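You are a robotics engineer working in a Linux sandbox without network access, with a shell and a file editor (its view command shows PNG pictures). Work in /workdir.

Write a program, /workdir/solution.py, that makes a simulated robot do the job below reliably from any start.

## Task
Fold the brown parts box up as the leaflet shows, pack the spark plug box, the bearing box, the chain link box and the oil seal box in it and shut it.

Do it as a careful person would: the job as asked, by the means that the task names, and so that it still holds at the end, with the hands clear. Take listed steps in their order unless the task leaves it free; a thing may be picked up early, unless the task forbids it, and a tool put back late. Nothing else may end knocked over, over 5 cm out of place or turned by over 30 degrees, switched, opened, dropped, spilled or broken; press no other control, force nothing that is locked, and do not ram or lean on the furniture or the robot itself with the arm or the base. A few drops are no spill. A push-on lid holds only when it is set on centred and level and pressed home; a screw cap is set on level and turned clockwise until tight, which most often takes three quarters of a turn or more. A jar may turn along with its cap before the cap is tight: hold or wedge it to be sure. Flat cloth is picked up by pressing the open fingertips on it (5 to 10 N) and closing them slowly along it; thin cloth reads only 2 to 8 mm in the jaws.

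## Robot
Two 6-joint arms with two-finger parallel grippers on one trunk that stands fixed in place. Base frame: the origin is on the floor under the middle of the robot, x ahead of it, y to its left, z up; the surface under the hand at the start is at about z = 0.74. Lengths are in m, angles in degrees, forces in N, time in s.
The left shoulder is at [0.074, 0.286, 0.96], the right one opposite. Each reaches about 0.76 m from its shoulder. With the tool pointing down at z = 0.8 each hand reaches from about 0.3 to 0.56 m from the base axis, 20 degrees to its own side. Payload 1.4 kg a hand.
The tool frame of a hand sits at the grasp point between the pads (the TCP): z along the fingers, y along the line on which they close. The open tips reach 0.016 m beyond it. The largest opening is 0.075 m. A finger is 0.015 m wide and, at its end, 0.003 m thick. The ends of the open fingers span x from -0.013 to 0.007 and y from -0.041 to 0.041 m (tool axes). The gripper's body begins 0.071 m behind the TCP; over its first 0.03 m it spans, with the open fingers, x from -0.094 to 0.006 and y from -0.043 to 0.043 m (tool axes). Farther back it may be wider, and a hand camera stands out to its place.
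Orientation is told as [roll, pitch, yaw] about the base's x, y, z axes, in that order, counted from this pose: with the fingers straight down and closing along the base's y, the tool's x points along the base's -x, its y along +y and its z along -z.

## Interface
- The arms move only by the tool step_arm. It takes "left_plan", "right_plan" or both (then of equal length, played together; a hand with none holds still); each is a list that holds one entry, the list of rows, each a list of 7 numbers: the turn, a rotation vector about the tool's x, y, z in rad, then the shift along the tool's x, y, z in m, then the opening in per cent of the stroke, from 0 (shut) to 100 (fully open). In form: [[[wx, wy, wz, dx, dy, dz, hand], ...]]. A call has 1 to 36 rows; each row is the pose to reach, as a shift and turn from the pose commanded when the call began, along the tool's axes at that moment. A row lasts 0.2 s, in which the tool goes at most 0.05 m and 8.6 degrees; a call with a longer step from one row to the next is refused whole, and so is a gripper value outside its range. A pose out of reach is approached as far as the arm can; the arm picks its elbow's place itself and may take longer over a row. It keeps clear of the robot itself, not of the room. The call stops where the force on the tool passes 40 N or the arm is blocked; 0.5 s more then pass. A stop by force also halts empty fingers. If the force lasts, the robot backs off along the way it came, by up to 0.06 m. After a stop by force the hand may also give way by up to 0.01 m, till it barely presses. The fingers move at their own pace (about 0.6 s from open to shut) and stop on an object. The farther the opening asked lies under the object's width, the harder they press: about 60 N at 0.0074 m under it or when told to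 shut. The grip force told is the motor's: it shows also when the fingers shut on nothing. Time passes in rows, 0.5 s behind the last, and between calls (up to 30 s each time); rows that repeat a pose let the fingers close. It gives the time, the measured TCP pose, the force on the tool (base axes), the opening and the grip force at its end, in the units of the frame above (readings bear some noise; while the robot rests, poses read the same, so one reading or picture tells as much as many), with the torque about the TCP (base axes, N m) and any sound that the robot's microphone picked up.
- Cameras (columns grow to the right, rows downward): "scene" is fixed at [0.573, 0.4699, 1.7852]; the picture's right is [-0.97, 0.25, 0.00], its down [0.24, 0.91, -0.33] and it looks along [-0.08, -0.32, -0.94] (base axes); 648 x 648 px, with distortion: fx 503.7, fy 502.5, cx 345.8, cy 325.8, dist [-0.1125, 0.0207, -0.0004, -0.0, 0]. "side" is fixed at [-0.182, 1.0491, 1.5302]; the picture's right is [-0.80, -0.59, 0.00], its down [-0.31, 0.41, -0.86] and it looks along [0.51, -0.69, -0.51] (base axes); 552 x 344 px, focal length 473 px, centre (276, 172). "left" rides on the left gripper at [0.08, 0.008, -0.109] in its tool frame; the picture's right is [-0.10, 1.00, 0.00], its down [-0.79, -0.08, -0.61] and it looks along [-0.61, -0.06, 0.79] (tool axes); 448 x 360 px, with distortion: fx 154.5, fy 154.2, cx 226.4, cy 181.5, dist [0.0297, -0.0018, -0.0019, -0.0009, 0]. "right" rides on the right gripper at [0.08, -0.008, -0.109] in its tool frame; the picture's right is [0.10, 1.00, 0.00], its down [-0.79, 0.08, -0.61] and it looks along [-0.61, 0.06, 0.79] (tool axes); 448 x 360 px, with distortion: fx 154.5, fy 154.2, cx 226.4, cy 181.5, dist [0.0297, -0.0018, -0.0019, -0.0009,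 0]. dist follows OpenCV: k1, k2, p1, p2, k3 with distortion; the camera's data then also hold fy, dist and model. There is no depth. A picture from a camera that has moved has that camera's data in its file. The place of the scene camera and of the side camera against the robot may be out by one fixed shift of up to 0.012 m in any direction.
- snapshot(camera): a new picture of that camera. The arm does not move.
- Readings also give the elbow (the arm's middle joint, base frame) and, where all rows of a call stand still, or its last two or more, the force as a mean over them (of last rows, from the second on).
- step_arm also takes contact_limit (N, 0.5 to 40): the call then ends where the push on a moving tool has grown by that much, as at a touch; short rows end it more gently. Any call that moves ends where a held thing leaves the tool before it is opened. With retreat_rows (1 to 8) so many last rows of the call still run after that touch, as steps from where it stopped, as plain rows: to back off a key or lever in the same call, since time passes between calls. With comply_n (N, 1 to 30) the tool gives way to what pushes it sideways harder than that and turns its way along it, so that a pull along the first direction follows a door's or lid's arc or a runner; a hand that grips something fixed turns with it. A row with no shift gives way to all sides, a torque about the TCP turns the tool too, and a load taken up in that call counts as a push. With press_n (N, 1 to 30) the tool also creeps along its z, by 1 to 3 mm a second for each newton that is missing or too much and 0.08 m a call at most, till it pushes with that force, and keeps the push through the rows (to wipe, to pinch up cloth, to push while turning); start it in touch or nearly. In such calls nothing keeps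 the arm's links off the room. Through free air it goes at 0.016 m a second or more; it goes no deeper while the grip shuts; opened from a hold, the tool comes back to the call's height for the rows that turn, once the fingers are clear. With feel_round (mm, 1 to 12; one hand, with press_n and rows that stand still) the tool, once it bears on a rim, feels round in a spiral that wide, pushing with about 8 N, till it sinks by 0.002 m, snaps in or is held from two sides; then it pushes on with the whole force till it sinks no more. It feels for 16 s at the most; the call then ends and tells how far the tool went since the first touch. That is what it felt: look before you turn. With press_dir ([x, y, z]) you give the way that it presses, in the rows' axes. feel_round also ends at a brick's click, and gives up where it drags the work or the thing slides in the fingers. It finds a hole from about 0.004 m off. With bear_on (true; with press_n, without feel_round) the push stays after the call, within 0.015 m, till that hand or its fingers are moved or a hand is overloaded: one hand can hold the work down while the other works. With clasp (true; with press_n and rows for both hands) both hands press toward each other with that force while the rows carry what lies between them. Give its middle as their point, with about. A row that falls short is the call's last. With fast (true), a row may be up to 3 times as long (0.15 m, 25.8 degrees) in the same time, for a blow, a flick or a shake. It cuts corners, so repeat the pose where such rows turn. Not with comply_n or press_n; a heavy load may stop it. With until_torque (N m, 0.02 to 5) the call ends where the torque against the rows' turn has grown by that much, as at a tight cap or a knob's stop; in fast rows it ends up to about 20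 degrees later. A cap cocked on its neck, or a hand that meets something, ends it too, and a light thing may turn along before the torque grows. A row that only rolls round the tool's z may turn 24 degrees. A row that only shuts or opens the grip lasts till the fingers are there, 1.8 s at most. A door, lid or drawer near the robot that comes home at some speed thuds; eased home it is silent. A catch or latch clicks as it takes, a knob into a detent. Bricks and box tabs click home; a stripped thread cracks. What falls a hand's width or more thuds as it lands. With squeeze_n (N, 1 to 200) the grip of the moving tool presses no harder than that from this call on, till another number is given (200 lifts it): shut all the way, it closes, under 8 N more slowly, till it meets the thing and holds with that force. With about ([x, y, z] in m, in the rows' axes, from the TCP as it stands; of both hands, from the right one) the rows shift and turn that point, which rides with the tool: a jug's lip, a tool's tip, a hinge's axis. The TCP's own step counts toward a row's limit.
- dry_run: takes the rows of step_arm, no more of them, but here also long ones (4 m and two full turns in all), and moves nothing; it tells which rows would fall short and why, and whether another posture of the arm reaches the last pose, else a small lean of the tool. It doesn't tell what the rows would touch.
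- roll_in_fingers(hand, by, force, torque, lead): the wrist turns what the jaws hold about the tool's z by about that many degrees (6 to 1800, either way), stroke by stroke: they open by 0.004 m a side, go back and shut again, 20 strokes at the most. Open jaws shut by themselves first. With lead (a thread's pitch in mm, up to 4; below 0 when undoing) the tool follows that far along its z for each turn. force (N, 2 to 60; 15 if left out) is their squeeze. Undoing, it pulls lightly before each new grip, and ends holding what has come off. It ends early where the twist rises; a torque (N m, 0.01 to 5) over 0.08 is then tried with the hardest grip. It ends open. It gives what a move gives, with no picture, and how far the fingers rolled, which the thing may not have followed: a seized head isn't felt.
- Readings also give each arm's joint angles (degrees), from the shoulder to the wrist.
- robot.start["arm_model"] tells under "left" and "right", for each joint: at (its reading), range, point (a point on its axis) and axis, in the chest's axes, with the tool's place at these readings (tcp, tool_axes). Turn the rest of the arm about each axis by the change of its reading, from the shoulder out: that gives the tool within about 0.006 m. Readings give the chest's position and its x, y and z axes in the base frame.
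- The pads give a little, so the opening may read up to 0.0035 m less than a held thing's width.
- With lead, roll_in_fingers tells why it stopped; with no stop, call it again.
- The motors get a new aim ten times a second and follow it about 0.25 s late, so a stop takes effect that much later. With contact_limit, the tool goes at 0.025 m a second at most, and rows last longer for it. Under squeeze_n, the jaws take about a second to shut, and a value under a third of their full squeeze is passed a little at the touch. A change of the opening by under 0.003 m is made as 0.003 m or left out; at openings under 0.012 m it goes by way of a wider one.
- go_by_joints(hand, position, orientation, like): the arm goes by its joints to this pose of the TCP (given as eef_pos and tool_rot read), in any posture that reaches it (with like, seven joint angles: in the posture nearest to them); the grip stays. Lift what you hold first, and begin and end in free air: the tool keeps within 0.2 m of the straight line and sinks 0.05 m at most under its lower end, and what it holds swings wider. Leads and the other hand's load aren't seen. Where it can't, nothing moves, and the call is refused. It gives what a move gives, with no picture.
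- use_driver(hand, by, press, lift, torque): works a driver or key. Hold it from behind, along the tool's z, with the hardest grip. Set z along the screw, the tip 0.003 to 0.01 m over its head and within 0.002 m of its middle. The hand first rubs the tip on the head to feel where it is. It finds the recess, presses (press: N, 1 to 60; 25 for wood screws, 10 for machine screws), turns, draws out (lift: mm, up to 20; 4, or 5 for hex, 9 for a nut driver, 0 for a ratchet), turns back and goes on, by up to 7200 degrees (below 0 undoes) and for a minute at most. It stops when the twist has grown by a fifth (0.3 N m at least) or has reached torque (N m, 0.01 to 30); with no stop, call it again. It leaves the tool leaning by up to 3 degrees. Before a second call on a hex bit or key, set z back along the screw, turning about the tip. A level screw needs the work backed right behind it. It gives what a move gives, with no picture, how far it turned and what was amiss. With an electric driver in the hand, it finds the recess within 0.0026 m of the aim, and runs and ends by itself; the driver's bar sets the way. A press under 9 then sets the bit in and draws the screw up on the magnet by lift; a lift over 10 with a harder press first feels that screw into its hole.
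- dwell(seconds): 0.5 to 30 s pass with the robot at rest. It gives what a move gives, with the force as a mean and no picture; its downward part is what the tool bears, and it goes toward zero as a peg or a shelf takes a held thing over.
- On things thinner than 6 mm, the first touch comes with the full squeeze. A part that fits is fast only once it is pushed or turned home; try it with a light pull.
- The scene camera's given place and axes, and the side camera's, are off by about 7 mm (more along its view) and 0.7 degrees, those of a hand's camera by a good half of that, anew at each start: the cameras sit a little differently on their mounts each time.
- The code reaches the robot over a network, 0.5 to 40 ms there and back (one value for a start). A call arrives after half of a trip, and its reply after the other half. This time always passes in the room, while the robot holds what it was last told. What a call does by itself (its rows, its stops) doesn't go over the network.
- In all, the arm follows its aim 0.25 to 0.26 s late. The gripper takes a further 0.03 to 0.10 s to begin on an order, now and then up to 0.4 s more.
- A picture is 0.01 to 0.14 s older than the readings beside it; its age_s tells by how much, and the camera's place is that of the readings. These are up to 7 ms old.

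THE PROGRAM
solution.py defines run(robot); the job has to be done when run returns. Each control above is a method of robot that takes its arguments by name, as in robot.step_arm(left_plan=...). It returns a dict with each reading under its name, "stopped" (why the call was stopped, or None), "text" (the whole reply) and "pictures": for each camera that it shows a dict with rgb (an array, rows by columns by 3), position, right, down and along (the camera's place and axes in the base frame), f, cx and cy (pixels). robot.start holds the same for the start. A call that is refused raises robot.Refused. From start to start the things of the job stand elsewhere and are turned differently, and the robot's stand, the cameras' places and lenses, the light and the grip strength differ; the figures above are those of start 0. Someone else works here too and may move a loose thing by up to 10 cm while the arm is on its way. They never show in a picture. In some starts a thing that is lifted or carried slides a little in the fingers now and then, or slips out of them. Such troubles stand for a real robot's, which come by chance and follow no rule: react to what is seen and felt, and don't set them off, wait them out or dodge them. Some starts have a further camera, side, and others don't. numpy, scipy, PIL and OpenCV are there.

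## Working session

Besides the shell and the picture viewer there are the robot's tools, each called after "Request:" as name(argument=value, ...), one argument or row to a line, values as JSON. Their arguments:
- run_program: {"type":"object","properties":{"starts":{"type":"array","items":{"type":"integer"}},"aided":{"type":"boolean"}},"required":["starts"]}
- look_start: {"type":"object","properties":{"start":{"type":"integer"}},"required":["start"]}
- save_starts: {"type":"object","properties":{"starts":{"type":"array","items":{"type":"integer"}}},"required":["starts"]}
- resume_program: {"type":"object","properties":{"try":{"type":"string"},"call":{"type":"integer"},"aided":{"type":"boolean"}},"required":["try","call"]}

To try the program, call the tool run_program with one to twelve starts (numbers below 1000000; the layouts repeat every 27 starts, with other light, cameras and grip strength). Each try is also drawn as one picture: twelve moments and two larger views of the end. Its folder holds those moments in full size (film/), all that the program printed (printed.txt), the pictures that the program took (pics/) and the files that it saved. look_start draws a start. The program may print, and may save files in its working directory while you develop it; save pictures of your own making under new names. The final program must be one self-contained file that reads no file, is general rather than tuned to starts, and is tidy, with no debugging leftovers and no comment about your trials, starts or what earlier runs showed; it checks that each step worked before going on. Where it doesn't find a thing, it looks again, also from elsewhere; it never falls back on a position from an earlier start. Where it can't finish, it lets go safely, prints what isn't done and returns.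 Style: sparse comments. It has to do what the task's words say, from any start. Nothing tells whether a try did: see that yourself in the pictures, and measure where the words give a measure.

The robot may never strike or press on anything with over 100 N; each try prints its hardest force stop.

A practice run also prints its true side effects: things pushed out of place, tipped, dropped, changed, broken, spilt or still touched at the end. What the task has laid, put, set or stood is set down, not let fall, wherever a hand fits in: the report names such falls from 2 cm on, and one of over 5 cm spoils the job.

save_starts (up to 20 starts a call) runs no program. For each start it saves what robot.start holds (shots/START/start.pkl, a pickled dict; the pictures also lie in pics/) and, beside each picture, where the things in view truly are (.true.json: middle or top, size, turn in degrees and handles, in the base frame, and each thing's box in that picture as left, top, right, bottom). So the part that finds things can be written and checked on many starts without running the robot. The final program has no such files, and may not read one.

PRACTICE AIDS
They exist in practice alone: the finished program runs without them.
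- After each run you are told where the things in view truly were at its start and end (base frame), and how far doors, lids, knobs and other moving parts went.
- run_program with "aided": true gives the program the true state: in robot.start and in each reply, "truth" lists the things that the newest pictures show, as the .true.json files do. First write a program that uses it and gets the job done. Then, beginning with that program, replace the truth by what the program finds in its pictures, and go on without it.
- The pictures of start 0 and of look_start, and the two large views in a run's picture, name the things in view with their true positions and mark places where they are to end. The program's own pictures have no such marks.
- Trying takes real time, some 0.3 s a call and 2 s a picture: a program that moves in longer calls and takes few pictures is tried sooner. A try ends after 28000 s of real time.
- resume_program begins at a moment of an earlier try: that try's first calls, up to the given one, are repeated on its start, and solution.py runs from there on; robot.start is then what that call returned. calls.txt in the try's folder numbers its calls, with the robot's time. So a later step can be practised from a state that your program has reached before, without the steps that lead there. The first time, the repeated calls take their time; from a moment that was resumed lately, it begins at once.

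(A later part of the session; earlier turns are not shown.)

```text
truly, at the end (base frame, m): brown parts box middle [0.382, 0.032, 0.741], turned -90.0 degrees; spark plug box middle [0.404, -0.151, 0.76], turned 172.0 degrees; brown parts box inside top [0.384, 0.032, 0.743], turned -90.0 degrees; bearing box middle [0.406, 0.081, 0.752], turned -93.0 degrees; chain link box middle [0.387, -0.266, 0.758], turned 172.0 degrees; oil seal box middle [0.303, -0.254, 0.757], turned 172.0 degrees; brown parts box left back ear middle [0.45, 0.1, 0.767], turned to 89.9 degrees (shut 90.0, open 0.0); brown parts box left side middle [0.382, 0.128, 0.767], turned to 90.0 degrees (shut 90.0, open 0.0); brown parts box wall top middle [0.314, 0.032, 0.792], turned to 93.8 degrees (shut 90.0, open 0.0); brown parts box back wall middle [0.475, 0.032, 0.757], turned to 36.1 degrees (shut 90.0, open 0.0); brown parts box left front ear middle [0.314, 0.099, 0.767], turned to 89.6 degrees (shut 90.0, open 0.0); brown parts box inner wall middle [0.318, 0.032, 0.767], turned to 85.4 degrees (shut 90.0, open 0.0); brown parts box front wall middle [0.31, 0.032, 0.767], turned to 89.5 degrees (shut 90.0, open 0.0); brown parts box right back ear middle [0.45, -0.036, 0.767], turned to 91.1 degrees (shut 90.0, open 0.0); brown parts box lid middle [0.549, 0.032, 0.811], turned to 0.2 degrees (shut 90.0, open 0.0); brown parts box left lid wing middle [0.551, 0.143, 0.813], turned to 0.1 degrees (shut 90.0, open 0.0)
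truly, parts that move: brown parts box front wall turns from 90 (shut) to 0 (open) degrees: -0 at the start, -0 to 91 on the way, 89.5 at the end; brown parts box wall top turns from 90 (shut) to 0 (open) degrees: -0 at the start, -0 to 96.9 on the way, 93.8 at the end; brown parts box inner wall turns from 90 (shut) to 0 (open) degrees: -0 at the start, -0 to 109.2 on the way, 85.4 at the end; brown parts box right front ear turns from 90 (shut) to 0 (open) degrees: -0 at the start, -73.2 to 158.7 on the way, 89.6 at the end; brown parts box right side turns from 90 (shut) to 0 (open) degrees: 0 at the start, 0 to 159.5 on the way, 90 at the end; brown parts box left front ear turns from 90 (shut) to 0 (open) degrees: -0 at the start, -78.5 to 157.6 on the way, 89.6 at the end; brown parts box left side turns from 90 (shut) to 0 (open) degrees: 0 at the start, 0 to 161.1 on the way, 90 at the end; brown parts box back wall turns from 90 (shut) to 0 (open) degrees: -0 at the start, -1.2 to 89.8 on the way, 36.1 at the end
Traceback (most recent call last):
  File "solution.py", line 1804, in run
    undone=job.work(); job.clear_hands(); log('END',job.n,f't={job.clock:.0f}','undone',undone[:1])
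  File "solution.py", line 1684, in work
    self.begin(name)  # build: drop
    ~~~~~~~~~~^^^^^^
  File "solution.py", line 1793, in begin
    pickle.dump({k:(v if k!='arms' else {j:a.__dict__ for j,a in v.items()}) for k,v in s.__dict__.items() if k not in('robot','pics')},open(f'ck_{s.n}.pkl','wb'))
    ~~~~~~~~~~~^^^^^^^^^^^^^^^^^^^^^^^^^^^^^^^^^^^^^^^^^^^^^^^^^^^^^^^^^^^^^^^^^^^^^^^^^^^^^^^^^^^^^^^^^^^^^^^^^^^^^^^^^^^^^^^^^^^^^^^^^^^^^^^^^^^^^^^^^^^^^^^^^^^^
_pickle.PicklingError: Can't pickle <class '<run_path>.Way'>: import of module '<run_path>' failed

start 4: the program ran to its end; ended at 282 s after 158 calls; force stops 0; side effects: none; picture: runs/067_start4/film.png
truly, at the start (base frame, m): brown parts box middle [0.429, 0.095, 0.741], turned -72.0 degrees; spark plug box middle [0.447, -0.147, 0.76], turned -132.0 degrees; brown parts box inside top [0.431, 0.096, 0.743], turned -72.0 degrees; bearing box middle [0.389, -0.21, 0.758], turned -132.0 degrees; chain link box middle [0.532, -0.225, 0.758], turned -132.0 degrees; oil seal box middle [0.475, -0.288, 0.757], turned -132.0 degrees; brown parts box inner wall middle [0.282, 0.048, 0.741], turned to -0.0 degrees (shut 90.0, open 0.0); brown parts box wall top middle [0.309, 0.057, 0.741], turned to -0.0 degrees (shut 90.0, open 0.0); brown parts box front wall middle [0.336, 0.066, 0.741], turned to -0.0 degrees (shut 90.0, open 0.0); order board middle [0.459, -0.219, 0.744], turned -132.0 degrees; brown parts box right front ear middle [0.373, -0.051, 0.741], turned to -0.0 degrees (shut 90.0, open 0.0); brown parts box left front ear middle [0.299, 0.182, 0.741], turned to -0.0 degrees (shut 90.0, open 0.0); brown parts box right side middle [0.466, -0.021, 0.741], turned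 to 0.0 degrees (shut 90.0, open 0.0); brown parts box left side middle [0.392, 0.212, 0.741], turned to 0.0 degrees (shut 90.0, open 0.0); brown parts box back wall middle [0.522, 0.125, 0.741], turned to -0.0 degrees (shut 90.0, open 0.0); brown parts box right back ear middle [0.558, 0.008, 0.741], turned to 0.0 degrees (shut 90.0, open 0.0)
truly, at the end (base frame, m): brown parts box middle [0.457, 0.089, 0.742], turned -86.0 degrees; spark plug box middle [0.447, -0.147, 0.76], turned -132.0 degrees; brown parts box inside top [0.459, 0.089, 0.743], turned -86.0 degrees; bearing box middle [0.389, -0.21, 0.758], turned -132.0 degrees; chain link box middle [0.532, -0.225, 0.758], turned -132.0 degrees; oil seal box middle [0.475, -0.288, 0.757], turned -132.0 degrees; brown parts box left front ear middle [0.383, 0.154, 0.771], turned to 88.2 degrees (shut 90.0, open 0.0); brown parts box left side middle [0.45, 0.188, 0.767], turned to 82.5 degrees (shut 90.0, open 0.0); order board middle [0.459, -0.219, 0.744], turned -132.0 degrees; brown parts box inner wall middle [0.303, 0.077, 0.742], turned to -0.0 degrees (shut 90.0, open 0.0); brown parts box wall top middle [0.332, 0.079, 0.742], turned to -0.0 degrees (shut 90.0, open 0.0); brown parts box front wall middle [0.36, 0.081, 0.742], turned to 0.0 degrees (shut 90.0, open 0.0); brown parts box left back ear middle [0.538, 0.213, 0.764], turned to -39.8 degrees (shut 90.0, open 0.0); brown parts box right front ear middle [0.383, 0.01, 0.77], turned to 65.3 degrees (shut 90.0, open 0.0)
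truly, parts that move: brown parts box inner wall turns from 90 (shut) to 0 (open) degrees: -0 at the start, -0 to -0 on the way, -0 at the end; brown parts box wall top turns from 90 (shut) to 0 (open) degrees: -0 at the start, -0 to -0 on the way, -0 at the end; brown parts box front wall turns from 90 (shut) to 0 (open) degrees: -0 at the start, -0 to -0 on the way, 0 at the end; brown parts box right front ear turns from 90 (shut) to 0 (open) degrees: -0 at the start, -76.8 to 136.8 on the way, 65.3 at the end; brown parts box left front ear turns from 90 (shut) to 0 (open) degrees: -0 at the start, -78.9 to 154.9 on the way, 88.2 at the end; brown parts box right side turns from 90 (shut) to 0 (open) degrees: 0 at the start, 0 to 160.5 on the way, 83.9 at the end; brown parts box left side turns from 90 (shut) to 0 (open) degrees: 0 at the start, 0 to 161.4 on the way, 82.5 at the end; brown parts box back wall turns from 90 (shut) to 0 (open) degrees: -0 at the start, -0 to -0 on the way, 0 at the end

start 5: the program ran to its end; ended at 539 s after 277 calls; force stops 1, the hardest at 40 N; side effects: none; picture: runs/067_start5/film.png
truly, at the start (base frame, m): brown parts box middle [0.436, 0.222, 0.741], turned -100.0 degrees; spark plug box middle [0.445, -0.021, 0.76], turned -131.0 degrees; brown parts box inside top [0.438, 0.221, 0.743], turned -100.0 degrees; bearing box middle [0.389, -0.086, 0.758], turned -131.0 degrees; chain link box middle [0.533, -0.097, 0.758], turned -131.0 degrees; oil seal box middle [0.477, -0.161, 0.757], turned -131.0 degrees; order board middle [0.459, -0.093, 0.744], turned -131.0 degrees; brown parts box right front ear middle [0.319, 0.118, 0.741], turned to -0.0 degrees (shut 90.0, open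 0.0); brown parts box wall top middle [0.312, 0.243, 0.741], turned to -0.0 degrees (shut 90.0, open 0.0); brown parts box front wall middle [0.34, 0.238, 0.741], turned to -0.0 degrees (shut 90.0, open 0.0); brown parts box inner wall middle [0.284, 0.248, 0.741], turned to -0.0 degrees (shut 90.0, open 0.0); brown parts box right side middle [0.415, 0.101, 0.741], turned to 0.0 degrees (shut 90.0, open 0.0); brown parts box right back ear middle [0.511, 0.085, 0.741], turned to 0.0 degrees (shut 90.0, open 0.0); brown parts box left front ear middle [0.36, 0.358, 0.741], turned to -0.0 degrees (shut 90.0, open 0.0); brown parts box back wall middle [0.532, 0.205, 0.741], turned to -0.0 degrees (shut 90.0, open 0.0); brown parts box left side middle [0.456, 0.342, 0.741], turned to 0.0 degrees (shut 90.0, open 0.0)
truly, at the end (base frame, m): brown parts box middle [0.468, 0.167, 0.742], turned -74.0 degrees; spark plug box middle [0.445, -0.021, 0.76], turned -131.0 degrees; brown parts box inside top [0.469, 0.168, 0.743], turned -74.0 degrees; bearing box middle [0.389, -0.086, 0.758], turned -131.0 degrees; chain link box middle [0.533, -0.097, 0.758], turned -131.0 degrees; oil seal box middle [0.477, -0.161, 0.757], turned -131.0 degrees; brown parts box left front ear middle [0.379, 0.214, 0.768], turned to 81.3 degrees (shut 90.0, open 0.0); brown parts box left side middle [0.441, 0.261, 0.767], turned to 87.5 degrees (shut 90.0, open 0.0); brown parts box inner wall middle [0.355, 0.136, 0.782], turned to 66.4 degrees (shut 90.0, open 0.0); brown parts box wall top middle [0.349, 0.134, 0.756], turned to 31.1 degrees (shut 90.0, open 0.0); brown parts box front wall middle [0.375, 0.141, 0.748], turned to 13.8 degrees (shut 90.0, open 0.0); brown parts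 box left back ear middle [0.524, 0.302, 0.766], turned to -37.0 degrees (shut 90.0, open 0.0); brown parts box right front ear middle [0.421, 0.083, 0.769], turned to 90.8 degrees (shut 90.0, open 0.0); order board middle [0.459, -0.093, 0.744], turned -131.0 degrees; brown parts box back wall middle [0.561, 0.194, 0.742], turned to 0.0 degrees (shut 90.0, open 0.0); brown parts box right side middle [0.494, 0.073, 0.767], turned to 86.1 degrees (shut 90.0, open 0.0)
truly, parts that move: brown parts box right front ear turns from 90 (shut) to 0 (open) degrees: -0 at the start, -76.4 to 159.9 on the way, 90.8 at the end; brown parts box wall top turns from 90 (shut) to 0 (open) degrees: -0 at the start, -0 to 60 on the way, 31.1 at the end; brown parts box front wall turns from 90 (shut) to 0 (open) degrees: -0 at the start, -0.1 to 91.3 on the way, 13.8 at the end; brown parts box inner wall turns from 90 (shut) to 0 (open) degrees: -0 at the start, -0 to 120.8 on the way, 66.4 at the end; brown parts box right side turns from 90 (shut) to 0 (open) degrees: 0 at the start, 0 to 160.5 on the way, 86.1 at the end; brown parts box right back ear turns from 90 (shut) to 0 (open) degrees: 0 at the start, -76.4 to 0 on the way, -35.3 at the end; brown parts box left front ear turns from 90 (shut) to 0 (open) degrees: -0 at the start, -78.6 to 144.4 on the way, 81.3 at the end; brown parts box back wall turns from 90 (shut) to 0 (open) degrees: -0 at the start, -1.6 to 1 on the way, 0 at the end
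lock the front wall: the arm stopped: out of reach
lock the front wall: the front wall's tabs haven't clicked home
lock the front wall: the front wall's tabs haven't clicked home
lock the front wall: the arm stopped: stopped in row 5 (left hand): the force on the tool passed its limit at 40 N (the readings are from after the stop); the commanded pose is now the measured one

start 6: the program ran to its end; ended at 529 s after 293 calls; force stops 0; side effects: none; picture: runs/067_start6/film.png
truly, at the start (base frame, m): brown parts box middle [0.481, 0.172, 0.741], turned -90.0 degrees; spark plug box middle [0.259, -0.231, 0.76], turned -13.0 degrees; brown parts box inside top [0.482, 0.172, 0.743], turned -90.0 degrees; bearing box middle [0.342, -0.249, 0.758], turned -13.0 degrees; chain link box middle [0.285, -0.118, 0.758], turned -13.0 degrees; oil seal box middle [0.368, -0.136, 0.757], turned -13.0 degrees; order board middle [0.316, -0.184, 0.744], turned -13.0 degrees; brown parts box right front ear middle [0.383, 0.051, 0.741], turned to -0.0 degrees (shut 90.0, open 0.0); brown parts box inner wall middle [0.326, 0.173, 0.741], turned to -0.0 degrees (shut 90.0, open 0.0); brown parts box wall top middle [0.355, 0.173, 0.741], turned to -0.0 degrees (shut 90.0, open 0.0); brown parts box front wall middle [0.383, 0.173, 0.741], turned to -0.0 degrees (shut 90.0, open 0.0); brown parts box right side middle [0.48, 0.05, 0.741], turned to 0.0 degrees (shut 90.0, open 0.0); brown parts box left front ear middle [0.384, 0.295, 0.741], turned to -0.0 degrees (shut 90.0, open 0.0); brown parts box right back ear middle [0.577, 0.05, 0.741], turned to 0.0 degrees (shut 90.0, open 0.0); brown parts box left side middle [0.481, 0.294, 0.741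], turned to 0.0 degrees (shut 90.0, open 0.0); brown parts box back wall middle [0.578, 0.172, 0.741], turned to -0.0 degrees (shut 90.0, open 0.0)
truly, at the end (base frame, m): brown parts box middle [0.47, 0.081, 0.742], turned -94.0 degrees; spark plug box middle [0.259, -0.231, 0.76], turned -13.0 degrees; brown parts box inside top [0.471, 0.08, 0.743], turned -94.0 degrees; bearing box middle [0.342, -0.249, 0.758], turned -13.0 degrees; chain link box middle [0.285, -0.118, 0.758], turned -13.0 degrees; oil seal box middle [0.368, -0.136, 0.757], turned -13.0 degrees; order board middle [0.316, -0.184, 0.744], turned -13.0 degrees; brown parts box left front ear middle [0.405, 0.153, 0.768], turned to 87.5 degrees (shut 90.0, open 0.0); brown parts box inner wall middle [0.354, 0.088, 0.783], turned to 64.3 degrees (shut 90.0, open 0.0); brown parts box wall top middle [0.347, 0.088, 0.758], turned to 32.5 degrees (shut 90.0, open 0.0); brown parts box left side middle [0.476, 0.178, 0.767], turned to 87.3 degrees (shut 90.0, open 0.0); brown parts box front wall middle [0.373, 0.087, 0.748], turned to 15.3 degrees (shut 90.0, open 0.0); brown parts box left back ear middle [0.568, 0.189, 0.766], turned to -35.8 degrees (shut 90.0, open 0.0); brown parts box right front ear middle [0.396, 0.016, 0.769], turned to 87.5 degrees (shut 90.0, open 0.0); parts box leaflet middle [0.62, 0.561, 0.873], turned -76.0 degrees; brown parts box right side middle [0.463, -0.018, 0.767], turned to 86.0 degrees (shut 90.0, open 0.0)
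truly, parts that move: brown parts box right front ear turns from 90 (shut) to 0 (open) degrees: -0 at the start, -75.6 to 154.2 on the way, 87.5 at the end; brown parts box inner wall turns from 90 (shut) to 0 (open) degrees: -0 at the start, -0 to 122.8 on the way, 64.3 at the end; brown parts box wall top turns from 90 (shut) to 0 (open) degrees: -0 at the start, -0 to 68 on the way, 32.5 at the end; brown parts box front wall turns from 90 (shut) to 0 (open) degrees: -0 at the start, -0 to 92.1 on the way, 15.3 at the end; brown parts box right side turns from 90 (shut) to 0 (open) degrees: 0 at the start, 0 to 160.2 on the way, 86 at the end; brown parts box left front ear turns from 90 (shut) to 0 (open) degrees: -0 at the start, -77.7 to 154.5 on the way, 87.5 at the end; brown parts box right back ear turns from 90 (shut) to 0 (open) degrees: 0 at the start, -75.6 to 0.1 on the way, -37.4 at the end; brown parts box left side turns from 90 (shut) to 0 (open) degrees: 0 at the start, 0 to 160.8 on the way, 87.3 at the end
lock the front wall: the right hand can't reach [408.  68. 835.]
lock the front wall: the front wall's tabs haven't clicked home
lock the front wall: the front wall's tabs haven't clicked home
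lock the front wall: the front wall's tabs haven't clicked home

start 7: the program ran to its end; ended at 593 s after 328 calls; force stops 2, the hardest at 44 N; side effects: none; picture: runs/067_start7/film.png
truly, at the start (base frame, m): brown parts box middle [0.458, 0.233, 0.741], turned -99.0 degrees; spark plug box middle [0.491, -0.19, 0.76], turned 76.0 degrees; brown parts box inside top [0.46, 0.233, 0.743], turned -99.0 degrees; bearing box middle [0.511, -0.108, 0.758], turned 76.0 degrees; chain link box middle [0.378, -0.162, 0.758], turned 76.0 degrees; oil seal box middle [0.399, -0.08, 0.757], turned 76.0 degrees; brown parts box right front ear middle [0.343, 0.127, 0.741], turned to -0.0 degrees (shut 90.0, open 0.0); brown parts box right side middle [0.44, 0.112, 0.741], turned to 0.0 degrees (shut 90.0, open 0.0); brown parts box front wall middle [0.362, 0.248, 0.741], turned to -0.0 degrees (shut 90.0, open 0.0); brown parts box wall top middle [0.333, 0.252, 0.741], turned to -0.0 degrees (shut 90.0, open 0.0); brown parts box inner wall middle [0.305, 0.256, 0.741], turned to -0.0 degrees (shut 90.0, open 0.0); order board middle [0.445, -0.133, 0.744], turned 76.0 degrees; brown parts box right back ear middle [0.535, 0.098, 0.741], turned to 0.0 degrees (shut 90.0, open 0.0); brown parts box back wall middle [0.554, 0.219, 0.741], turned to -0.0 degrees (shut 90.0, open 0.0); brown parts box left front ear middle [0.38, 0.368, 0.741], turned to -0.0 degrees (shut 90.0, open 0.0); brown parts box left side middle [0.476, 0.354, 0.741], turned to 0.0 degrees (shut 90.0, open 0.0)
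truly, at the end (base frame, m): brown parts box middle [0.455, 0.121, 0.742], turned -95.0 degrees; spark plug box middle [0.491, -0.19, 0.76], turned 76.0 degrees; brown parts box inside top [0.457, 0.121, 0.743], turned -95.0 degrees; bearing box middle [0.511, -0.108, 0.758], turned 76.0 degrees; chain link box middle [0.378, -0.162, 0.758], turned 76.0 degrees; oil seal box middle [0.399, -0.08, 0.757], turned 76.0 degrees; brown parts box left front ear middle [0.391, 0.195, 0.768], turned to 85.9 degrees (shut 90.0, open 0.0); brown parts box inner wall middle [0.34, 0.131, 0.783], turned to 65.0 degrees (shut 90.0, open 0.0); brown parts box wall top middle [0.332, 0.132, 0.757], turned to 33.7 degrees (shut 90.0, open 0.0); brown parts box left side middle [0.463, 0.218, 0.767], turned to 87.9 degrees (shut 90.0, open 0.0); brown parts box front wall middle [0.359, 0.129, 0.748], turned to 14.7 degrees (shut 90.0, open 0.0); order board middle [0.445, -0.133, 0.744], turned 76.0 degrees; brown parts box right front ear middle [0.379, 0.057, 0.77], turned to 86.9 degrees (shut 90.0, open 0.0); brown parts box left back ear middle [0.555, 0.228, 0.766], turned to -38.6 degrees (shut 90.0, open 0.0); brown parts box right side middle [0.446, 0.022, 0.767], turned to 82.8 degrees (shut 90.0, open 0.0)
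truly, parts that move: brown parts box right front ear turns from 90 (shut) to 0 (open) degrees: -0 at the start, -76.7 to 153.2 on the way, 86.9 at the end; brown parts box right side turns from 90 (shut) to 0 (open) degrees: 0 at the start, 0 to 160.5 on the way, 82.8 at the end; brown parts box front wall turns from 90 (shut) to 0 (open) degrees: -0 at the start, -0 to 92.1 on the way, 14.7 at the end; brown parts box wall top turns from 90 (shut) to 0 (open) degrees: -0 at the start, -0 to 67.6 on the way, 33.7 at the end; brown parts box inner wall turns from 90 (shut) to 0 (open) degrees: -0 at the start, -0 to 124.3 on the way, 65 at the end; brown parts box right back ear turns from 90 (shut) to 0 (open) degrees: 0 at the start, -76.6 to 0.1 on the way, -38.3 at the end; brown parts box back wall turns from 90 (shut) to 0 (open) degrees: -0 at the start, -1.4 to 5.8 on the way, 0 at the end; brown parts box left front ear turns from 90 (shut) to 0 (open) degrees: -0 at the start, -78.7 to 152.7 on the way, 85.9 at the end
fold the left side: the arm stopped: stopped in row 12 (right hand): the force on the tool passed its limit at 44 N (the readings are from after the stop); the commanded pose is now the measured one
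lock the front wall: the front wall's tabs haven't clicked home
lock the front wall: the arm stopped: stopped in row 2 (left hand): the force on the tool passed its limit at 40 N (the readings are from after the stop); the commanded pose is now the measured one
lock the front wall: the front wall's tabs haven't clicked home
lock the front wall: the front wall's tabs haven't clicked home

start 8: the program crashed; ended at 476 s after 295 calls; force stops 1, the hardest at 45 N; side effects: bearing box was let fall 2 cm into its place; picture: runs/067_start8/film.png
truly, at the start (base frame, m): brown parts box middle [0.42, 0.176, 0.741], turned 23.0 degrees; spark plug box middle [0.422, -0.169, 0.76], turned -141.0 degrees; brown parts box inside top [0.419, 0.178, 0.743], turned 23.0 degrees; bearing box middle [0.356, -0.223, 0.758], turned -141.0 degrees; chain link box middle [0.496, -0.259, 0.758], turned -141.0 degrees; oil seal box middle [0.43, -0.313, 0.757], turned -141.0 degrees; brown parts box left side middle [0.307, 0.128, 0.741], turned to 0.0 degrees (shut 90.0, open 0.0); brown parts box left front ear middle [0.345, 0.039, 0.741], turned to -0.0 degrees (shut 90.0, open 0.0); order board middle [0.424, -0.242, 0.744], turned -141.0 degrees; brown parts box front wall middle [0.458, 0.087, 0.741], turned to -0.0 degrees (shut 90.0, open 0.0); brown parts box left back ear middle [0.269, 0.218, 0.741], turned to 0.0 degrees (shut 90.0, open 0.0); brown parts box wall top middle [0.469, 0.06, 0.741], turned to -0.0 degrees (shut 90.0, open 0.0); brown parts box inner wall middle [0.48, 0.034, 0.741], turned to 0.0 degrees (shut 90.0, open 0.0); brown parts box back wall middle [0.381, 0.266, 0.741], turned to -0.0 degrees (shut 90.0, open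 0.0); brown parts box left lid wing middle [0.242, 0.31, 0.741], turned to 0.0 degrees (shut 90.0, open 0.0); brown parts box right side middle [0.532, 0.224, 0.741], turned to 0.0 degrees (shut 90.0, open 0.0)
truly, at the end (base frame, m): brown parts box middle [0.39, 0.019, 0.741], turned -89.0 degrees; spark plug box middle [0.422, -0.169, 0.76], turned -141.0 degrees; brown parts box inside top [0.392, 0.019, 0.743], turned -89.0 degrees; bearing box middle [0.368, -0.218, 0.758], turned -138.0 degrees; chain link box middle [0.496, -0.259, 0.758], turned -141.0 degrees; oil seal box middle [0.43, -0.313, 0.757], turned -141.0 degrees; order board middle [0.424, -0.242, 0.744], turned -141.0 degrees; brown parts box left side middle [0.388, 0.116, 0.767], turned to 90.3 degrees (shut 90.0, open 0.0); brown parts box left front ear middle [0.32, 0.085, 0.767], turned to 89.6 degrees (shut 90.0, open 0.0); brown parts box right side middle [0.392, -0.077, 0.767], turned to 91.2 degrees (shut 90.0, open 0.0); brown parts box right front ear middle [0.323, -0.049, 0.766], turned to 89.6 degrees (shut 90.0, open 0.0); brown parts box wall top middle [0.321, 0.018, 0.792], turned to 93.6 degrees (shut 90.0, open 0.0); brown parts box left back ear middle [0.456, 0.089, 0.767], turned to 90.9 degrees (shut 90.0, open 0.0); brown parts box front wall middle [0.318, 0.018, 0.767], turned to 89.5 degrees (shut 90.0, open 0.0); brown parts box inner wall middle [0.325, 0.018, 0.767], turned to 85.6 degrees (shut 90.0, open 0.0); brown parts box left lid wing middle [0.556, 0.134, 0.814], turned to 0.2 degrees (shut 90.0, open 0.0)
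truly, parts that move: brown parts box left side turns from 90 (shut) to 0 (open) degrees: 0 at the start, 0 to 161.1 on the way, 90.3 at the end; brown parts box left front ear turns from 90 (shut) to 0 (open) degrees: -0 at the start, -78.7 to 157.6 on the way, 89.6 at the end; brown parts box front wall turns from 90 (shut) to 0 (open) degrees: -0 at the start, -0 to 90.9 on the way, 89.5 at the end; brown parts box left back ear turns from 90 (shut) to 0 (open) degrees: 0 at the start, -78.6 to 161.1 on the way, 90.9 at the end; brown parts box wall top turns from 90 (shut) to 0 (open) degrees: -0 at the start, -0 to 97.5 on the way, 93.6 at the end; brown parts box inner wall turns from 90 (shut) to 0 (open) degrees: 0 at the start, 0 to 108.4 on the way, 85.6 at the end; brown parts box back wall turns from 90 (shut) to 0 (open) degrees: -0 at the start, -1.2 to 90.2 on the way, 36.5 at the end; brown parts box left lid wing turns from 90 (shut) to 0 (open) degrees: 0 at the start, 0 to 0.2 on the way, 0.2 at the end
pack the bearing box: the arm stopped: stopped in row 3 (right hand): the held thing left the tool; the commanded pose is now the measured one
Traceback (most recent call last):
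  File "solution.py", line 1804, in run
    undone=job.work(); job.clear_hands(); log('END',job.n,f't={job.clock:.0f}','undone',undone[:1])
  File "solution.py", line 1684, in work
    self.begin(name)  # build: drop
    ~~~~~~~~~~^^^^^^
  File "solution.py", line 1793, in begin
    pickle.dump({k:(v if k!='arms' else {j:a.__dict__ for j,a in v.items()}) for k,v in s.__dict__.items() if k not in('robot','pics')},open(f'ck_{s.n}.pkl','wb'))
    ~~~~~~~~~~~^^^^^^^^^^^^^^^^^^^^^^^^^^^^^^^^^^^^^^^^^^^^^^^^^^^^^^^^^^^^^^^^^^^^^^^^^^^^^^^^^^^^^^^^^^^^^^^^^^^^^^^^^^^^^^^^^^^^^^^^^^^^^^^^^^^^^^^^^^^^^^^^^^^^
_pickle.PicklingError: Can't pickle <class '<run_path>.Way'>: import of module '<run_path>' failed

start 9: the program ran to its end; ended at 49 s after 68 calls; force stops 0; side effects: none; picture: runs/067_start9/film.png
truly, at the start (base frame, m): brown parts box middle [0.494, 0.107, 0.741], turned 2.0 degrees; spark plug box middle [0.557, -0.187, 0.76], turned -159.0 degrees; brown parts box inside top [0.494, 0.109, 0.743], turned 2.0 degrees; bearing box middle [0.478, -0.217, 0.758], turned -159.0 degrees; chain link box middle [0.599, -0.295, 0.758], turned -159.0 degrees; oil seal box middle [0.519, -0.326, 0.757], turned -159.0 degrees; brown parts box left front ear middle [0.376, 0.004, 0.741], turned to -0.0 degrees (shut 90.0, open 0.0); brown parts box left side middle [0.372, 0.102, 0.741], turned to 0.0 degrees (shut 90.0, open 0.0); brown parts box left back ear middle [0.368, 0.198, 0.741], turned to 0.0 degrees (shut 90.0, open 0.0); brown parts box front wall middle [0.498, 0.01, 0.741], turned to -0.0 degrees (shut 90.0, open 0.0); brown parts box wall top middle [0.499, -0.019, 0.741], turned to -0.0 degrees (shut 90.0, open 0.0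); brown parts box inner wall middle [0.5, -0.048, 0.741], turned to -0.0 degrees (shut 90.0, open 0.0); brown parts box back wall middle [0.49, 0.204, 0.741], turned to -0.0 degrees (shut 90.0, open 0.0); brown parts box left lid wing middle [0.374, 0.294, 0.741], turned to 0.0 degrees (shut 90.0, open 0.0); brown parts box lid middle [0.486, 0.296, 0.741], turned to 0.0 degrees (shut 90.0, open 0.0); brown parts box right front ear middle [0.62, 0.015, 0.741], turned to -0.0 degrees (shut 90.0, open 0.0)
truly, at the end (base frame, m): brown parts box middle [0.494, 0.107, 0.741], turned 2.0 degrees; spark plug box middle [0.557, -0.187, 0.76], turned -159.0 degrees; brown parts box inside top [0.494, 0.109, 0.743], turned 2.0 degrees; bearing box middle [0.478, -0.217, 0.758], turned -159.0 degrees; chain link box middle [0.599, -0.295, 0.758], turned -159.0 degrees; oil seal box middle [0.519, -0.326, 0.757], turned -159.0 degrees; brown parts box left lid wing middle [0.374, 0.294, 0.741], turned to 0.0 degrees (shut 90.0, open 0.0); brown parts box left back ear middle [0.368, 0.198, 0.741], turned to 0.0 degrees (shut 90.0, open 0.0); brown parts box lid flap middle [0.482, 0.383, 0.741], turned to 0.0 degrees (shut 90.0, open 0.0); brown parts box lid middle [0.486, 0.296, 0.741], turned to 0.0 degrees (shut 90.0, open 0.0); brown parts box left side middle [0.372, 0.102, 0.741], turned to 0.0 degrees (shut 90.0, open 0.0); brown parts box back wall middle [0.49, 0.204, 0.741], turned to -0.0 degrees (shut 90.0, open 0.0); order board middle [0.536, -0.257, 0.744], turned -159.0 degrees; brown parts box right lid wing middle [0.597, 0.304, 0.741], turned to 0.0 degrees (shut 90.0, open 0.0); brown parts box left front ear middle [0.376, 0.004, 0.741], turned to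 -0.0 degrees (shut 90.0, open 0.0)
truly, parts that move: brown parts box left front ear turns from 90 (shut) to 0 (open) degrees: -0 at the start, -0 to -0 on the way, -0 at the end; brown parts box left side turns from 90 (shut) to 0 (open) degrees: 0 at the start, 0 to 0 on the way, 0 at the end; brown parts box left back ear turns from 90 (shut) to 0 (open) degrees: 0 at the start, 0 to 0 on the way, 0 at the end; brown parts box front wall turns from 90 (shut) to 0 (open) degrees: -0 at the start, -0 to -0 on the way, -0 at the end; brown parts box wall top turns from 90 (shut) to 0 (open) degrees: -0 at the start, -0 to -0 on the way, -0 at the end; brown parts box inner wall turns from 90 (shut) to 0 (open) degrees: -0 at the start, -0 to -0 on the way, -0 at the end; brown parts box back wall turns from 90 (shut) to 0 (open) degrees: -0 at the start, -0 to -0 on the way, -0 at the end; brown parts box left lid wing turns from 90 (shut) to 0 (open) degrees: 0 at the start, 0 to 0 on the way, 0 at the end
find the blank: the box isn't seen
find the blank: the box isn't seen
find the blank: the box isn't seen
find the blank: the box isn't seen

start 10: the program ran to its end; ended at 387 s after 200 calls; force stops 0; side effects: none; picture: runs/067_start10/film.png
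truly, at the start (base frame, m): brown parts box middle [0.438, 0.142, 0.741], turned -123.0 degrees; spark plug box middle [0.523, -0.195, 0.76], turned 129.0 degrees; brown parts box inside top [0.439, 0.141, 0.743], turned -123.0 degrees; bearing box middle [0.469, -0.128, 0.758], turned 129.0 degrees; chain link box middle [0.432, -0.267, 0.758], turned 129.0 degrees; oil seal box middle [0.379, -0.201, 0.757], turned 129.0 degrees; brown parts box right front ear middle [0.289, 0.094, 0.741], turned to -0.0 degrees (shut 90.0, open 0.0); brown parts box right side middle [0.371, 0.04, 0.741], turned to 0.0 degrees (shut 90.0, open 0.0); brown parts box front wall middle [0.357, 0.195, 0.741], turned to -0.0 degrees (shut 90.0, open 0.0); brown parts box wall top middle [0.332, 0.211, 0.741], turned to -0.0 degrees (shut 90.0, open 0.0); brown parts box inner wall middle [0.309, 0.227, 0.741], turned to -0.0 degrees (shut 90.0, open 0.0); brown parts box right back ear middle [0.452, -0.013, 0.741], turned to 0.0 degrees (shut 90.0, open 0.0); order board middle [0.449, -0.196, 0.744], turned 129.0 degrees; brown parts box back wall middle [0.519, 0.089, 0.741], turned to -0.0 degrees (shut 90.0, open 0.0); brown parts box left front ear middle [0.423, 0.298, 0.741], turned to -0.0 degrees (shut 90.0, open 0.0); brown parts box right lid wing middle [0.538, -0.057, 0.741], turned to 0.0 degrees (shut 90.0, open 0.0)
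truly, at the end (base frame, m): brown parts box middle [0.488, 0.123, 0.742], turned -105.0 degrees; spark plug box middle [0.523, -0.195, 0.76], turned 129.0 degrees; brown parts box inside top [0.49, 0.122, 0.743], turned -105.0 degrees; bearing box middle [0.469, -0.128, 0.758], turned 129.0 degrees; chain link box middle [0.432, -0.267, 0.758], turned 129.0 degrees; oil seal box middle [0.379, -0.201, 0.757], turned 129.0 degrees; brown parts box inner wall middle [0.347, 0.16, 0.778], turned to 1.3 degrees (shut 90.0, open 0.0); brown parts box wall top middle [0.371, 0.153, 0.765], turned to 1.2 degrees (shut 90.0, open 0.0); brown parts box left front ear middle [0.44, 0.209, 0.771], turned to 89.5 degrees (shut 90.0, open 0.0); brown parts box front wall middle [0.397, 0.147, 0.752], turned to 25.0 degrees (shut 90.0, open 0.0); order board middle [0.449, -0.196, 0.744], turned 129.0 degrees; brown parts box left side middle [0.514, 0.219, 0.767], turned to 82.2 degrees (shut 90.0, open 0.0); brown parts box right front ear middle [0.403, 0.074, 0.769], turned to 86.8 degrees (shut 90.0, open 0.0); brown parts box right side middle [0.464, 0.028, 0.767], turned to 86.3 degrees (shut 90.0, open 0.0); brown parts box left back ear middle [0.606, 0.212, 0.764], turned to -36.1 degrees (shut 90.0, open 0.0)
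truly, parts that move: brown parts box right front ear turns from 90 (shut) to 0 (open) degrees: -0 at the start, -77.8 to 154.1 on the way, 86.8 at the end; brown parts box right side turns from 90 (shut) to 0 (open) degrees: 0 at the start, 0 to 160.9 on the way, 86.3 at the end; brown parts box front wall turns from 90 (shut) to 0 (open) degrees: -0 at the start, -0 to 52.9 on the way, 25 at the end; brown parts box wall top turns from 90 (shut) to 0 (open) degrees: -0 at the start, -0 to 1.4 on the way, 1.2 at the end; brown parts box inner wall turns from 90 (shut) to 0 (open) degrees: -0 at the start, -0 to 1.4 on the way, 1.3 at the end; brown parts box right back ear turns from 90 (shut) to 0 (open) degrees: 0 at the start, -77.8 to 0 on the way, -38.9 at the end; brown parts box back wall turns from 90 (shut) to 0 (open) degrees: -0 at the start, -1.1 to 0.7 on the way, 0 at the end; brown parts box left front ear turns from 90 (shut) to 0 (open) degrees: -0 at the start, -76.3 to 159.9 on the way, 89.5 at the end
lock the front wall: the arm stopped: out of reach
lock the front wall: the arm stopped: out of reach
lock the front wall: the arm stopped: out of reach
lock the front wall: the arm stopped: out of reach

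start 11: the program crashed; ended at 467 s after 296 calls; force stops 0; side effects: none; picture: runs/067_start11/film.png
truly, at the start (base frame, m): brown parts box middle [0.404, 0.118, 0.741], turned -10.0 degrees; spark plug box middle [0.36, -0.341, 0.76], turned -11.0 degrees; brown parts box inside top [0.404, 0.12, 0.743], turned -10.0 degrees; bearing box middle [0.444, -0.357, 0.758], turned -11.0 degrees; chain link box middle [0.381, -0.227, 0.758], turned -11.0 degrees; oil seal box middle [0.465, -0.243, 0.757], turned -11.0 degrees; brown parts box left front ear middle [0.266, 0.043, 0.741], turned to -0.0 degrees (shut 90.0, open 0.0); brown parts box left side middle [0.283, 0.139, 0.741], turned to 0.0 degrees (shut 90.0, open 0.0); brown parts box front wall middle [0.387, 0.022, 0.741], turned to -0.0 degrees (shut 90.0, open 0.0); brown parts box wall top middle [0.381, -0.006, 0.741], turned to -0.0 degrees (shut 90.0, open 0.0); brown parts box inner wall middle [0.377, -0.034, 0.741], turned to -0.0 degrees (shut 90.0, open 0.0); order board middle [0.415, -0.292, 0.744], turned -11.0 degrees; brown parts box left back ear middle [0.301, 0.235, 0.741], turned to 0.0 degrees (shut 90.0, open 0.0); brown parts box back wall middle [0.421, 0.214, 0.741], turned to -0.0 degrees (shut 90.0, open 0.0); brown parts box right front ear middle [0.507, 0.001, 0.741], turned to -0.0 degrees (shut 90.0, open 0.0); brown parts box right side middle [0.524, 0.096, 0.741], turned to 0.0 degrees (shut 90.0, open 0.0)
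truly, at the end (base frame, m): brown parts box middle [0.396, -0.003, 0.741], turned -88.0 degrees; spark plug box middle [0.36, -0.341, 0.76], turned -11.0 degrees; brown parts box inside top [0.397, -0.003, 0.743], turned -88.0 degrees; bearing box middle [0.417, 0.05, 0.752], turned 92.0 degrees; chain link box middle [0.381, -0.227, 0.758], turned -11.0 degrees; oil seal box middle [0.465, -0.243, 0.757], turned -11.0 degrees; brown parts box left side middle [0.393, 0.093, 0.767], turned to 90.5 degrees (shut 90.0, open 0.0); brown parts box left back ear middle [0.462, 0.066, 0.767], turned to 90.0 degrees (shut 90.0, open 0.0); brown parts box wall top middle [0.327, -0.005, 0.792], turned to 94.8 degrees (shut 90.0, open 0.0); brown parts box left front ear middle [0.325, 0.062, 0.767], turned to 89.6 degrees (shut 90.0, open 0.0); brown parts box back wall middle [0.488, -0.001, 0.757], turned to 37.4 degrees (shut 90.0, open 0.0); brown parts box inner wall middle [0.331, -0.005, 0.767], turned to 84.4 degrees (shut 90.0, open 0.0); brown parts box front wall middle [0.324, -0.005, 0.767], turned to 89.5 degrees (shut 90.0, open 0.0); brown parts box right back ear middle [0.466, -0.069, 0.767], turned to 88.9 degrees (shut 90.0, open 0.0); brown parts box lid middle [0.56, 0.001, 0.813], turned to 0.3 degrees (shut 90.0, open 0.0); brown parts box left lid wing middle [0.56, 0.112, 0.815], turned to 0.1 degrees (shut 90.0, open 0.0)
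truly, parts that move: brown parts box left front ear turns from 90 (shut) to 0 (open) degrees: -0 at the start, -77.8 to 155.4 on the way, 89.6 at the end; brown parts box left side turns from 90 (shut) to 0 (open) degrees: 0 at the start, 0 to 160.9 on the way, 90.5 at the end; brown parts box front wall turns from 90 (shut) to 0 (open) degrees: -0 at the start, -0 to 90.6 on the way, 89.5 at the end; brown parts box wall top turns from 90 (shut) to 0 (open) degrees: -0 at the start, -0 to 98.2 on the way, 94.8 at the end; brown parts box inner wall turns from 90 (shut) to 0 (open) degrees: -0 at the start, -0 to 109.9 on the way, 84.4 at the end; brown parts box left back ear turns from 90 (shut) to 0 (open) degrees: 0 at the start, -77.7 to 158.2 on the way, 90 at the end; brown parts box back wall turns from 90 (shut) to 0 (open) degrees: -0 at the start, -1.2 to 90.3 on the way, 37.4 at the end; brown parts box right front ear turns from 90 (shut) to 0 (open) degrees: -0 at the start, -77.5 to 153.8 on the way, 89.6 at the end
Traceback (most recent call last):
  File "solution.py", line 1804, in run
    undone=job.work(); job.clear_hands(); log('END',job.n,f't={job.clock:.0f}','undone',undone[:1])
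  File "solution.py", line 1684, in work
    self.begin(name)  # build: drop
    ~~~~~~~~~~^^^^^^
  File "solution.py", line 1793, in begin
    pickle.dump({k:(v if k!='arms' else {j:a.__dict__ for j,a in v.items()}) for k,v in s.__dict__.items() if k not in('robot','pics')},open(f'ck_{s.n}.pkl','wb'))
    ~~~~~~~~~~~^^^^^^^^^^^^^^^^^^^^^^^^^^^^^^^^^^^^^^^^^^^^^^^^^^^^^^^^^^^^^^^^^^^^^^^^^^^^^^^^^^^^^^^^^^^^^^^^^^^^^^^^^^^^^^^^^^^^^^^^^^^^^^^^^^^^^^^^^^^^^^^^^^^^
_pickle.PicklingError: Can't pickle <class '<run_path>.Way'>: import of module '<run_path>' failed

start 12: the program crashed; ended at 432 s after 252 calls; force stops 0; side effects: none; picture: runs/067_start12/film.png
truly, at the start (base frame, m): brown parts box middle [0.408, 0.23, 0.741], turned -157.0 degrees; spark plug box middle [0.458, -0.211, 0.76], turned 156.0 degrees; brown parts box inside top [0.408, 0.229, 0.743], turned -157.0 degrees; bearing box middle [0.38, -0.176, 0.758], turned 156.0 degrees; chain link box middle [0.411, -0.317, 0.758], turned 156.0 degrees; oil seal box middle [0.333, -0.282, 0.757], turned 156.0 degrees; brown parts box right back ear middle [0.333, 0.094, 0.741], turned to 0.0 degrees (shut 90.0, open 0.0); brown parts box right lid wing middle [0.38, 0.01, 0.741], turned to 0.0 degrees (shut 90.0, open 0.0); order board middle [0.393, -0.246, 0.744], turned 156.0 degrees; brown parts box right side middle [0.295, 0.183, 0.741], turned to 0.0 degrees (shut 90.0, open 0.0); brown parts box back wall middle [0.446, 0.141, 0.741], turned to -0.0 degrees (shut 90.0, open 0.0); brown parts box lid middle [0.481, 0.056, 0.741], turned to 0.0 degrees (shut 90.0, open 0.0); brown parts box right front ear middle [0.257, 0.272, 0.741], turned to -0.0 degrees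 (shut 90.0, open 0.0); brown parts box lid flap middle [0.515, -0.025, 0.741], turned to 0.0 degrees (shut 90.0, open 0.0); brown parts box front wall middle [0.37, 0.32, 0.741], turned to -0.0 degrees (shut 90.0, open 0.0); brown parts box left lid wing middle [0.585, 0.096, 0.741], turned to 0.0 degrees (shut 90.0, open 0.0)
truly, at the end (base frame, m): brown parts box middle [0.392, 0.017, 0.741], turned -91.0 degrees; spark plug box middle [0.458, -0.211, 0.76], turned 156.0 degrees; brown parts box inside top [0.394, 0.017, 0.743], turned -91.0 degrees; bearing box middle [0.376, -0.169, 0.772], turned 71.0 degrees; chain link box middle [0.411, -0.317, 0.758], turned 156.0 degrees; oil seal box middle [0.333, -0.282, 0.757], turned 156.0 degrees; order board middle [0.393, -0.245, 0.744], turned 156.0 degrees; brown parts box left front ear middle [0.325, 0.085, 0.767], turned to 89.6 degrees (shut 90.0, open 0.0); brown parts box left side middle [0.393, 0.113, 0.767], turned to 90.4 degrees (shut 90.0, open 0.0); brown parts box right side middle [0.39, -0.08, 0.767], turned to 90.7 degrees (shut 90.0, open 0.0); brown parts box right front ear middle [0.322, -0.049, 0.767], turned to 89.6 degrees (shut 90.0, open 0.0); brown parts box wall top middle [0.323, 0.018, 0.792], turned to 94.8 degrees (shut 90.0, open 0.0); brown parts box front wall middle [0.32, 0.018, 0.767], turned to 89.5 degrees (shut 90.0, open 0.0); brown parts box inner wall middle [0.327, 0.018, 0.767], turned to 84.4 degrees (shut 90.0, open 0.0); brown parts box left back ear middle [0.461, 0.083, 0.767], turned to 89.6 degrees (shut 90.0, open 0.0); brown parts box left lid wing middle [0.562, 0.125, 0.813], turned to 0.2 degrees (shut 90.0, open 0.0)
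truly, parts that move: brown parts box right back ear turns from 90 (shut) to 0 (open) degrees: 0 at the start, -77.2 to 156.3 on the way, 89.1 at the end; brown parts box right lid wing turns from 90 (shut) to 0 (open) degrees: 0 at the start, 0 to 3.5 on the way, 1.5 at the end; brown parts box right side turns from 90 (shut) to 0 (open) degrees: 0 at the start, 0 to 160.7 on the way, 90.7 at the end; brown parts box back wall turns from 90 (shut) to 0 (open) degrees: -0 at the start, -1.4 to 89.1 on the way, 36.2 at the end; brown parts box lid turns from 90 (shut) to 0 (open) degrees: 0 at the start, -0.2 to 7.9 on the way, 0.3 at the end; brown parts box right front ear turns from 90 (shut) to 0 (open) degrees: -0 at the start, -77.2 to 156.7 on the way, 89.6 at the end; brown parts box lid flap turns from 90 (shut) to 0 (open) degrees: 0 at the start, 0 to 0.3 on the way, 0.3 at the end; brown parts box front wall turns from 90 (shut) to 0 (open) degrees: -0 at the start, -0 to 90.6 on the way, 89.5 at the end
pack the bearing box: the bearing box isn't in the fingers
Traceback (most recent call last):
  File "solution.py", line 1804, in run
    undone=job.work(); job.clear_hands(); log('END',job.n,f't={job.clock:.0f}','undone',undone[:1])
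  File "solution.py", line 1684, in work
    self.begin(name)  # build: drop
    ~~~~~~~~~~^^^^^^
  File "solution.py", line 1793, in begin
    pickle.dump({k:(v if k!='arms' else {j:a.__dict__ for j,a in v.items()}) for k,v in s.__dict__.items() if k not in('robot','pics')},open(f'ck_{s.n}.pkl','wb'))
    ~~~~~~~~~~~^^^^^^^^^^^^^^^^^^^^^^^^^^^^^^^^^^^^^^^^^^^^^^^^^^^^^^^^^^^^^^^^^^^^^^^^^^^^^^^^^^^^^^^^^^^^^^^^^^^^^^^^^^^^^^^^^^^^^^^^^^^^^^^^^^^^^^^^^^^^^^^^^^^^
_pickle.PicklingError: Can't pickle <class '<run_path>.Way'>: import of module '<run_path>' failed
```

```bash
cd /workdir; sed -i "s/if k not in('robot','pics')}/if k not in('robot','pics','source')}/" dev/harness.py; for s in 2 5 6 7 10; do echo "== $s"; awk '/LOCK THE FRONT/{c++} c==1' runs/067_start$s/log.txt | cut -c1-210; done
```

```text
== 2
172 t=278 cpu=48 LOCK THE FRONT WALL
 176 stay box(461,127,-88) err(2,1,-0.6) Ls=84/82 Lfe=87/87 Lbe=-40 Rs=84/82 Rfe=89/89 Rbe=-39/-37 m 93 62 [-2  4  0]
   lean off 177 right 9
   lean off 180 right 9
   lean off 181 right 11
 184 tip_over box(467,137,-88) err(2,1,-0.9) front=23/20 Ls=85/83 Lfe=87/86 Lbe=-39 Rs=85/84 Rfe=88/88 Rbe=-38/-37 m 94 71 [-1  2 -1]
 188 stay box(467,136,-88) err(3,1,-0.7) front=23/20 Ls=85/83 Lfe=87/86 Lbe=-39/-38 Rs=85/84 Rfe=88/88 Rbe=-38 m 68 66 [-1  0 -1]
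   lean off 205 right 54
   gap 12 call 206
!! lock the front wall: the front wall's tabs haven't clicked home
 216 inspect box(470,128,-88) err(3,2,-0.1) front=75/52 inner=0/54 Ls=86/88 Lfe=87/87 Lbe=-39/-38 Rs=87/86 Rfe=88/89 Rbe=-38 m 83
 222 inspect box(470,128,-88) err(3,1,-0.0) front=75/52 inner=1/54 Ls=88/88 Lfe=87/87 Lbe=-39/-38 Rs=88/86 Rfe=88/89 Rbe=-38/-37 m 82 45 69 [ 1 -1  0] [0 3 0]
== 5
129 t=254 cpu=48 LOCK THE FRONT WALL
 133 stay box(465,224,-94) err(2,5,-1.3) Ls=86/82 Lfe=83/81 Lbe=-40 Rs=83/82 Rfe=95/91 Rbe=-38/-37 m 80 68 [1 2 0]
   lean off 133 right 15
   lean off 134 right 21
   lean off 135 right 15
   lean off 137 right 21
   lean off 138 right 23
 141 tip_over box(473,235,-96) err(4,6,-0.8) front=16/16 Ls=86/82 Lfe=82/81 Lbe=-40 Rs=82/75 Rfe=94/90 Rbe=-38/-36 m 69 68 [ 0  3 -2]
   gap 9 call 142
   gap -6 call 143
   # 143 ['left hand out of reach, approached as far as the arm can: row 8 (row 8: the arm would meet the other arm; short by 0.033 m and 3.0 degrees)'] [array([-9., -1., -1.]), array([-2., -6.,  0.])]
!! lock the front wall: the arm stopped: out of reach
   gap -6 call 144
   # 144 ['right hand out of reach, approached as far as the arm can: row 3 (row 3: the arm would meet the other arm; short by 0.022 m and 1.0 degrees)'] [array([-8., -1.,  0.]), array([ 4., 11., -1.])]
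 151 inspect box(473,235,-96) err(3,6,-0.9) front=17/16 Ls=85/82 Lfe=82/81 Lbe=-40/-39 Rs=81/75 Rfe=95/90 Rbe=-38 m 66
 157 inspect box(473,236,-96) err(3,6,-1.0) front=16/16 Ls=84/82 Lfe=82/81 Lbe=-39/-39 Rs=78/75 Rfe=93/90 Rbe=-38/-36 m 82 73 81 [-1 -4 -1] [2 2 0]
== 6
120 t=223 cpu=31 LOCK THE FRONT WALL
 124 stay box(468,115,-88) err(-6,-9,0.8) Ls=85/82 Lfe=89/88 Lbe=-39 Rs=84/82 Rfe=88/88 Rbe=-39/-37 m 74 59 [1 3 0]
   lean off 125 right 9
   lean off 128 right 9
   lean off 129 right 12
 132 tip_over box(474,126,-89) err(-6,-9,0.3) front=8/6 Ls=85/82 Lfe=89/87 Lbe=-39 Rs=85/83 Rfe=88/87 Rbe=-39/-38 m 77 66 [-2  2 -1]
 136 stay box(474,124,-89) err(-5,-10,0.5) front=7/6 Ls=85/82 Lfe=89/87 Lbe=-39/-38 Rs=85/83 Rfe=88/87 Rbe=-39 m 53 57 [0 4 2]
   lean off 153 right 61
!! lock the front wall: the right hand can't reach [408.  68. 835.]
 162 inspect box(474,118,-89) err(-7,-10,0.5) front=63/52 inner=1/53 Ls=87/87 Lfe=89/88 Lbe=-39/-38 Rs=87/86 Rfe=88/88 Rbe=-39 m 70
 168 inspect box(474,117,-89) err(-6,-10,0.7) front=63/52 inner=1/53 Ls=87/87 Lfe=89/88 Lbe=-38/-38 Rs=87/86 Rfe=88/88 Rbe=-38/-37 m 65 43 50 [ 1 -2  1] [-1  4  1]
== 7
161 t=291 cpu=47 LOCK THE FRONT WALL
 165 stay box(463,146,-90) err(2,6,0.1) Ls=86/82 Lfe=88/87 Lbe=-37 Rs=85/82 Rfe=88/87 Rbe=-39/-38 m 63 42 [0 1 1]
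   lean off 166 right 10
   lean off 169 right 10
   lean off 170 right 13
 173 tip_over box(466,155,-90) err(2,7,0.3) front=10/9 Ls=87/82 Lfe=88/86 Lbe=-37 Rs=85/82 Rfe=87/86 Rbe=-38/-38 m 66 49 [-1  3  0]
 177 stay box(466,155,-90) err(2,7,0.5) front=10/9 Ls=87/82 Lfe=87/86 Lbe=-38/-39 Rs=85/82 Rfe=87/86 Rbe=-39 m 62 49 [-1  3  1]
   lean off 189 right 9
   lean off 194 right 24
   gap 4 call 195
   gap 2 call 196
!! lock the front wall: the front wall's tabs haven't clicked home
 205 inspect box(463,146,-91) err(1,7,-0.7) front=65/52 inner=0/53 Ls=87/88 Lfe=87/87 Lbe=-38/-39 Rs=87/87 Rfe=87/87 Rbe=-38 m 55
 211 inspect box(462,145,-91) err(2,6,-0.6) front=87/52 inner=0/53 Ls=88/88 Lfe=87/87 Lbe=-38/-39 Rs=88/87 Rfe=87/87 Rbe=-38/-37 m 50 78 38 [1 0 0] [ 1  3 -1]
== 10
120 t=218 cpu=30 LOCK THE FRONT WALL
 124 stay box(480,123,-104) err(-1,-6,-0.1) Ls=82/82 Lfe=85/91 Lbe=-34 Rs=85/82 Rfe=88/88 Rbe=-39/-39 m 86 8 [0 3 0]
 132 tip_over box(482,125,-105) err(-0,-6,0.3) front=28/25 Ls=81/82 Lfe=86/90 Lbe=-34 Rs=85/86 Rfe=88/87 Rbe=-39/-39 m 86 21 [1 1 0]
   gap -0 call 134
   # 134 ['left hand out of reach, approached as far as the arm can: row 11 (row 11: the arm would meet the other arm; short by 0.012 m and 1.0 degrees)'] [array([-12.,   0.,   0.]), array([4., 9., 0.])]
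!! lock the front wall: the arm stopped: out of reach
   gap 3 call 135
   # 135 ['right hand out of reach, approached as far as the arm can: row 3 (row 3: the arm would meet the other arm; short by 0.016 m and 1.0 degrees)'] [array([-12.,   1.,  -1.]), array([ 3.,  4., -3.])]
   gap 2 call 136
   # 136 ['left hand out of reach, approached as far as the arm can: row 1 (row 1: the arm would meet the other arm; short by 0.004 m and 1.0 degrees)'] [array([-12.,   1.,  -0.]), array([ 2.,  4., -2.])]
 141 inspect box(483,125,-105) err(-1,-6,0.3) front=25/25 Ls=81/82 Lfe=86/90 Lbe=-34/-36 Rs=87/86 Rfe=88/87 Rbe=-39 m 105
 147 inspect box(483,125,-105) err(-1,-5,0.3) front=26/25 Ls=81/82 Lfe=88/90 Lbe=-34/-36 Rs=89/86 Rfe=88/87 Rbe=-40/-39 m 102 64 50 [-3 -3  1] [0 2 3]
```

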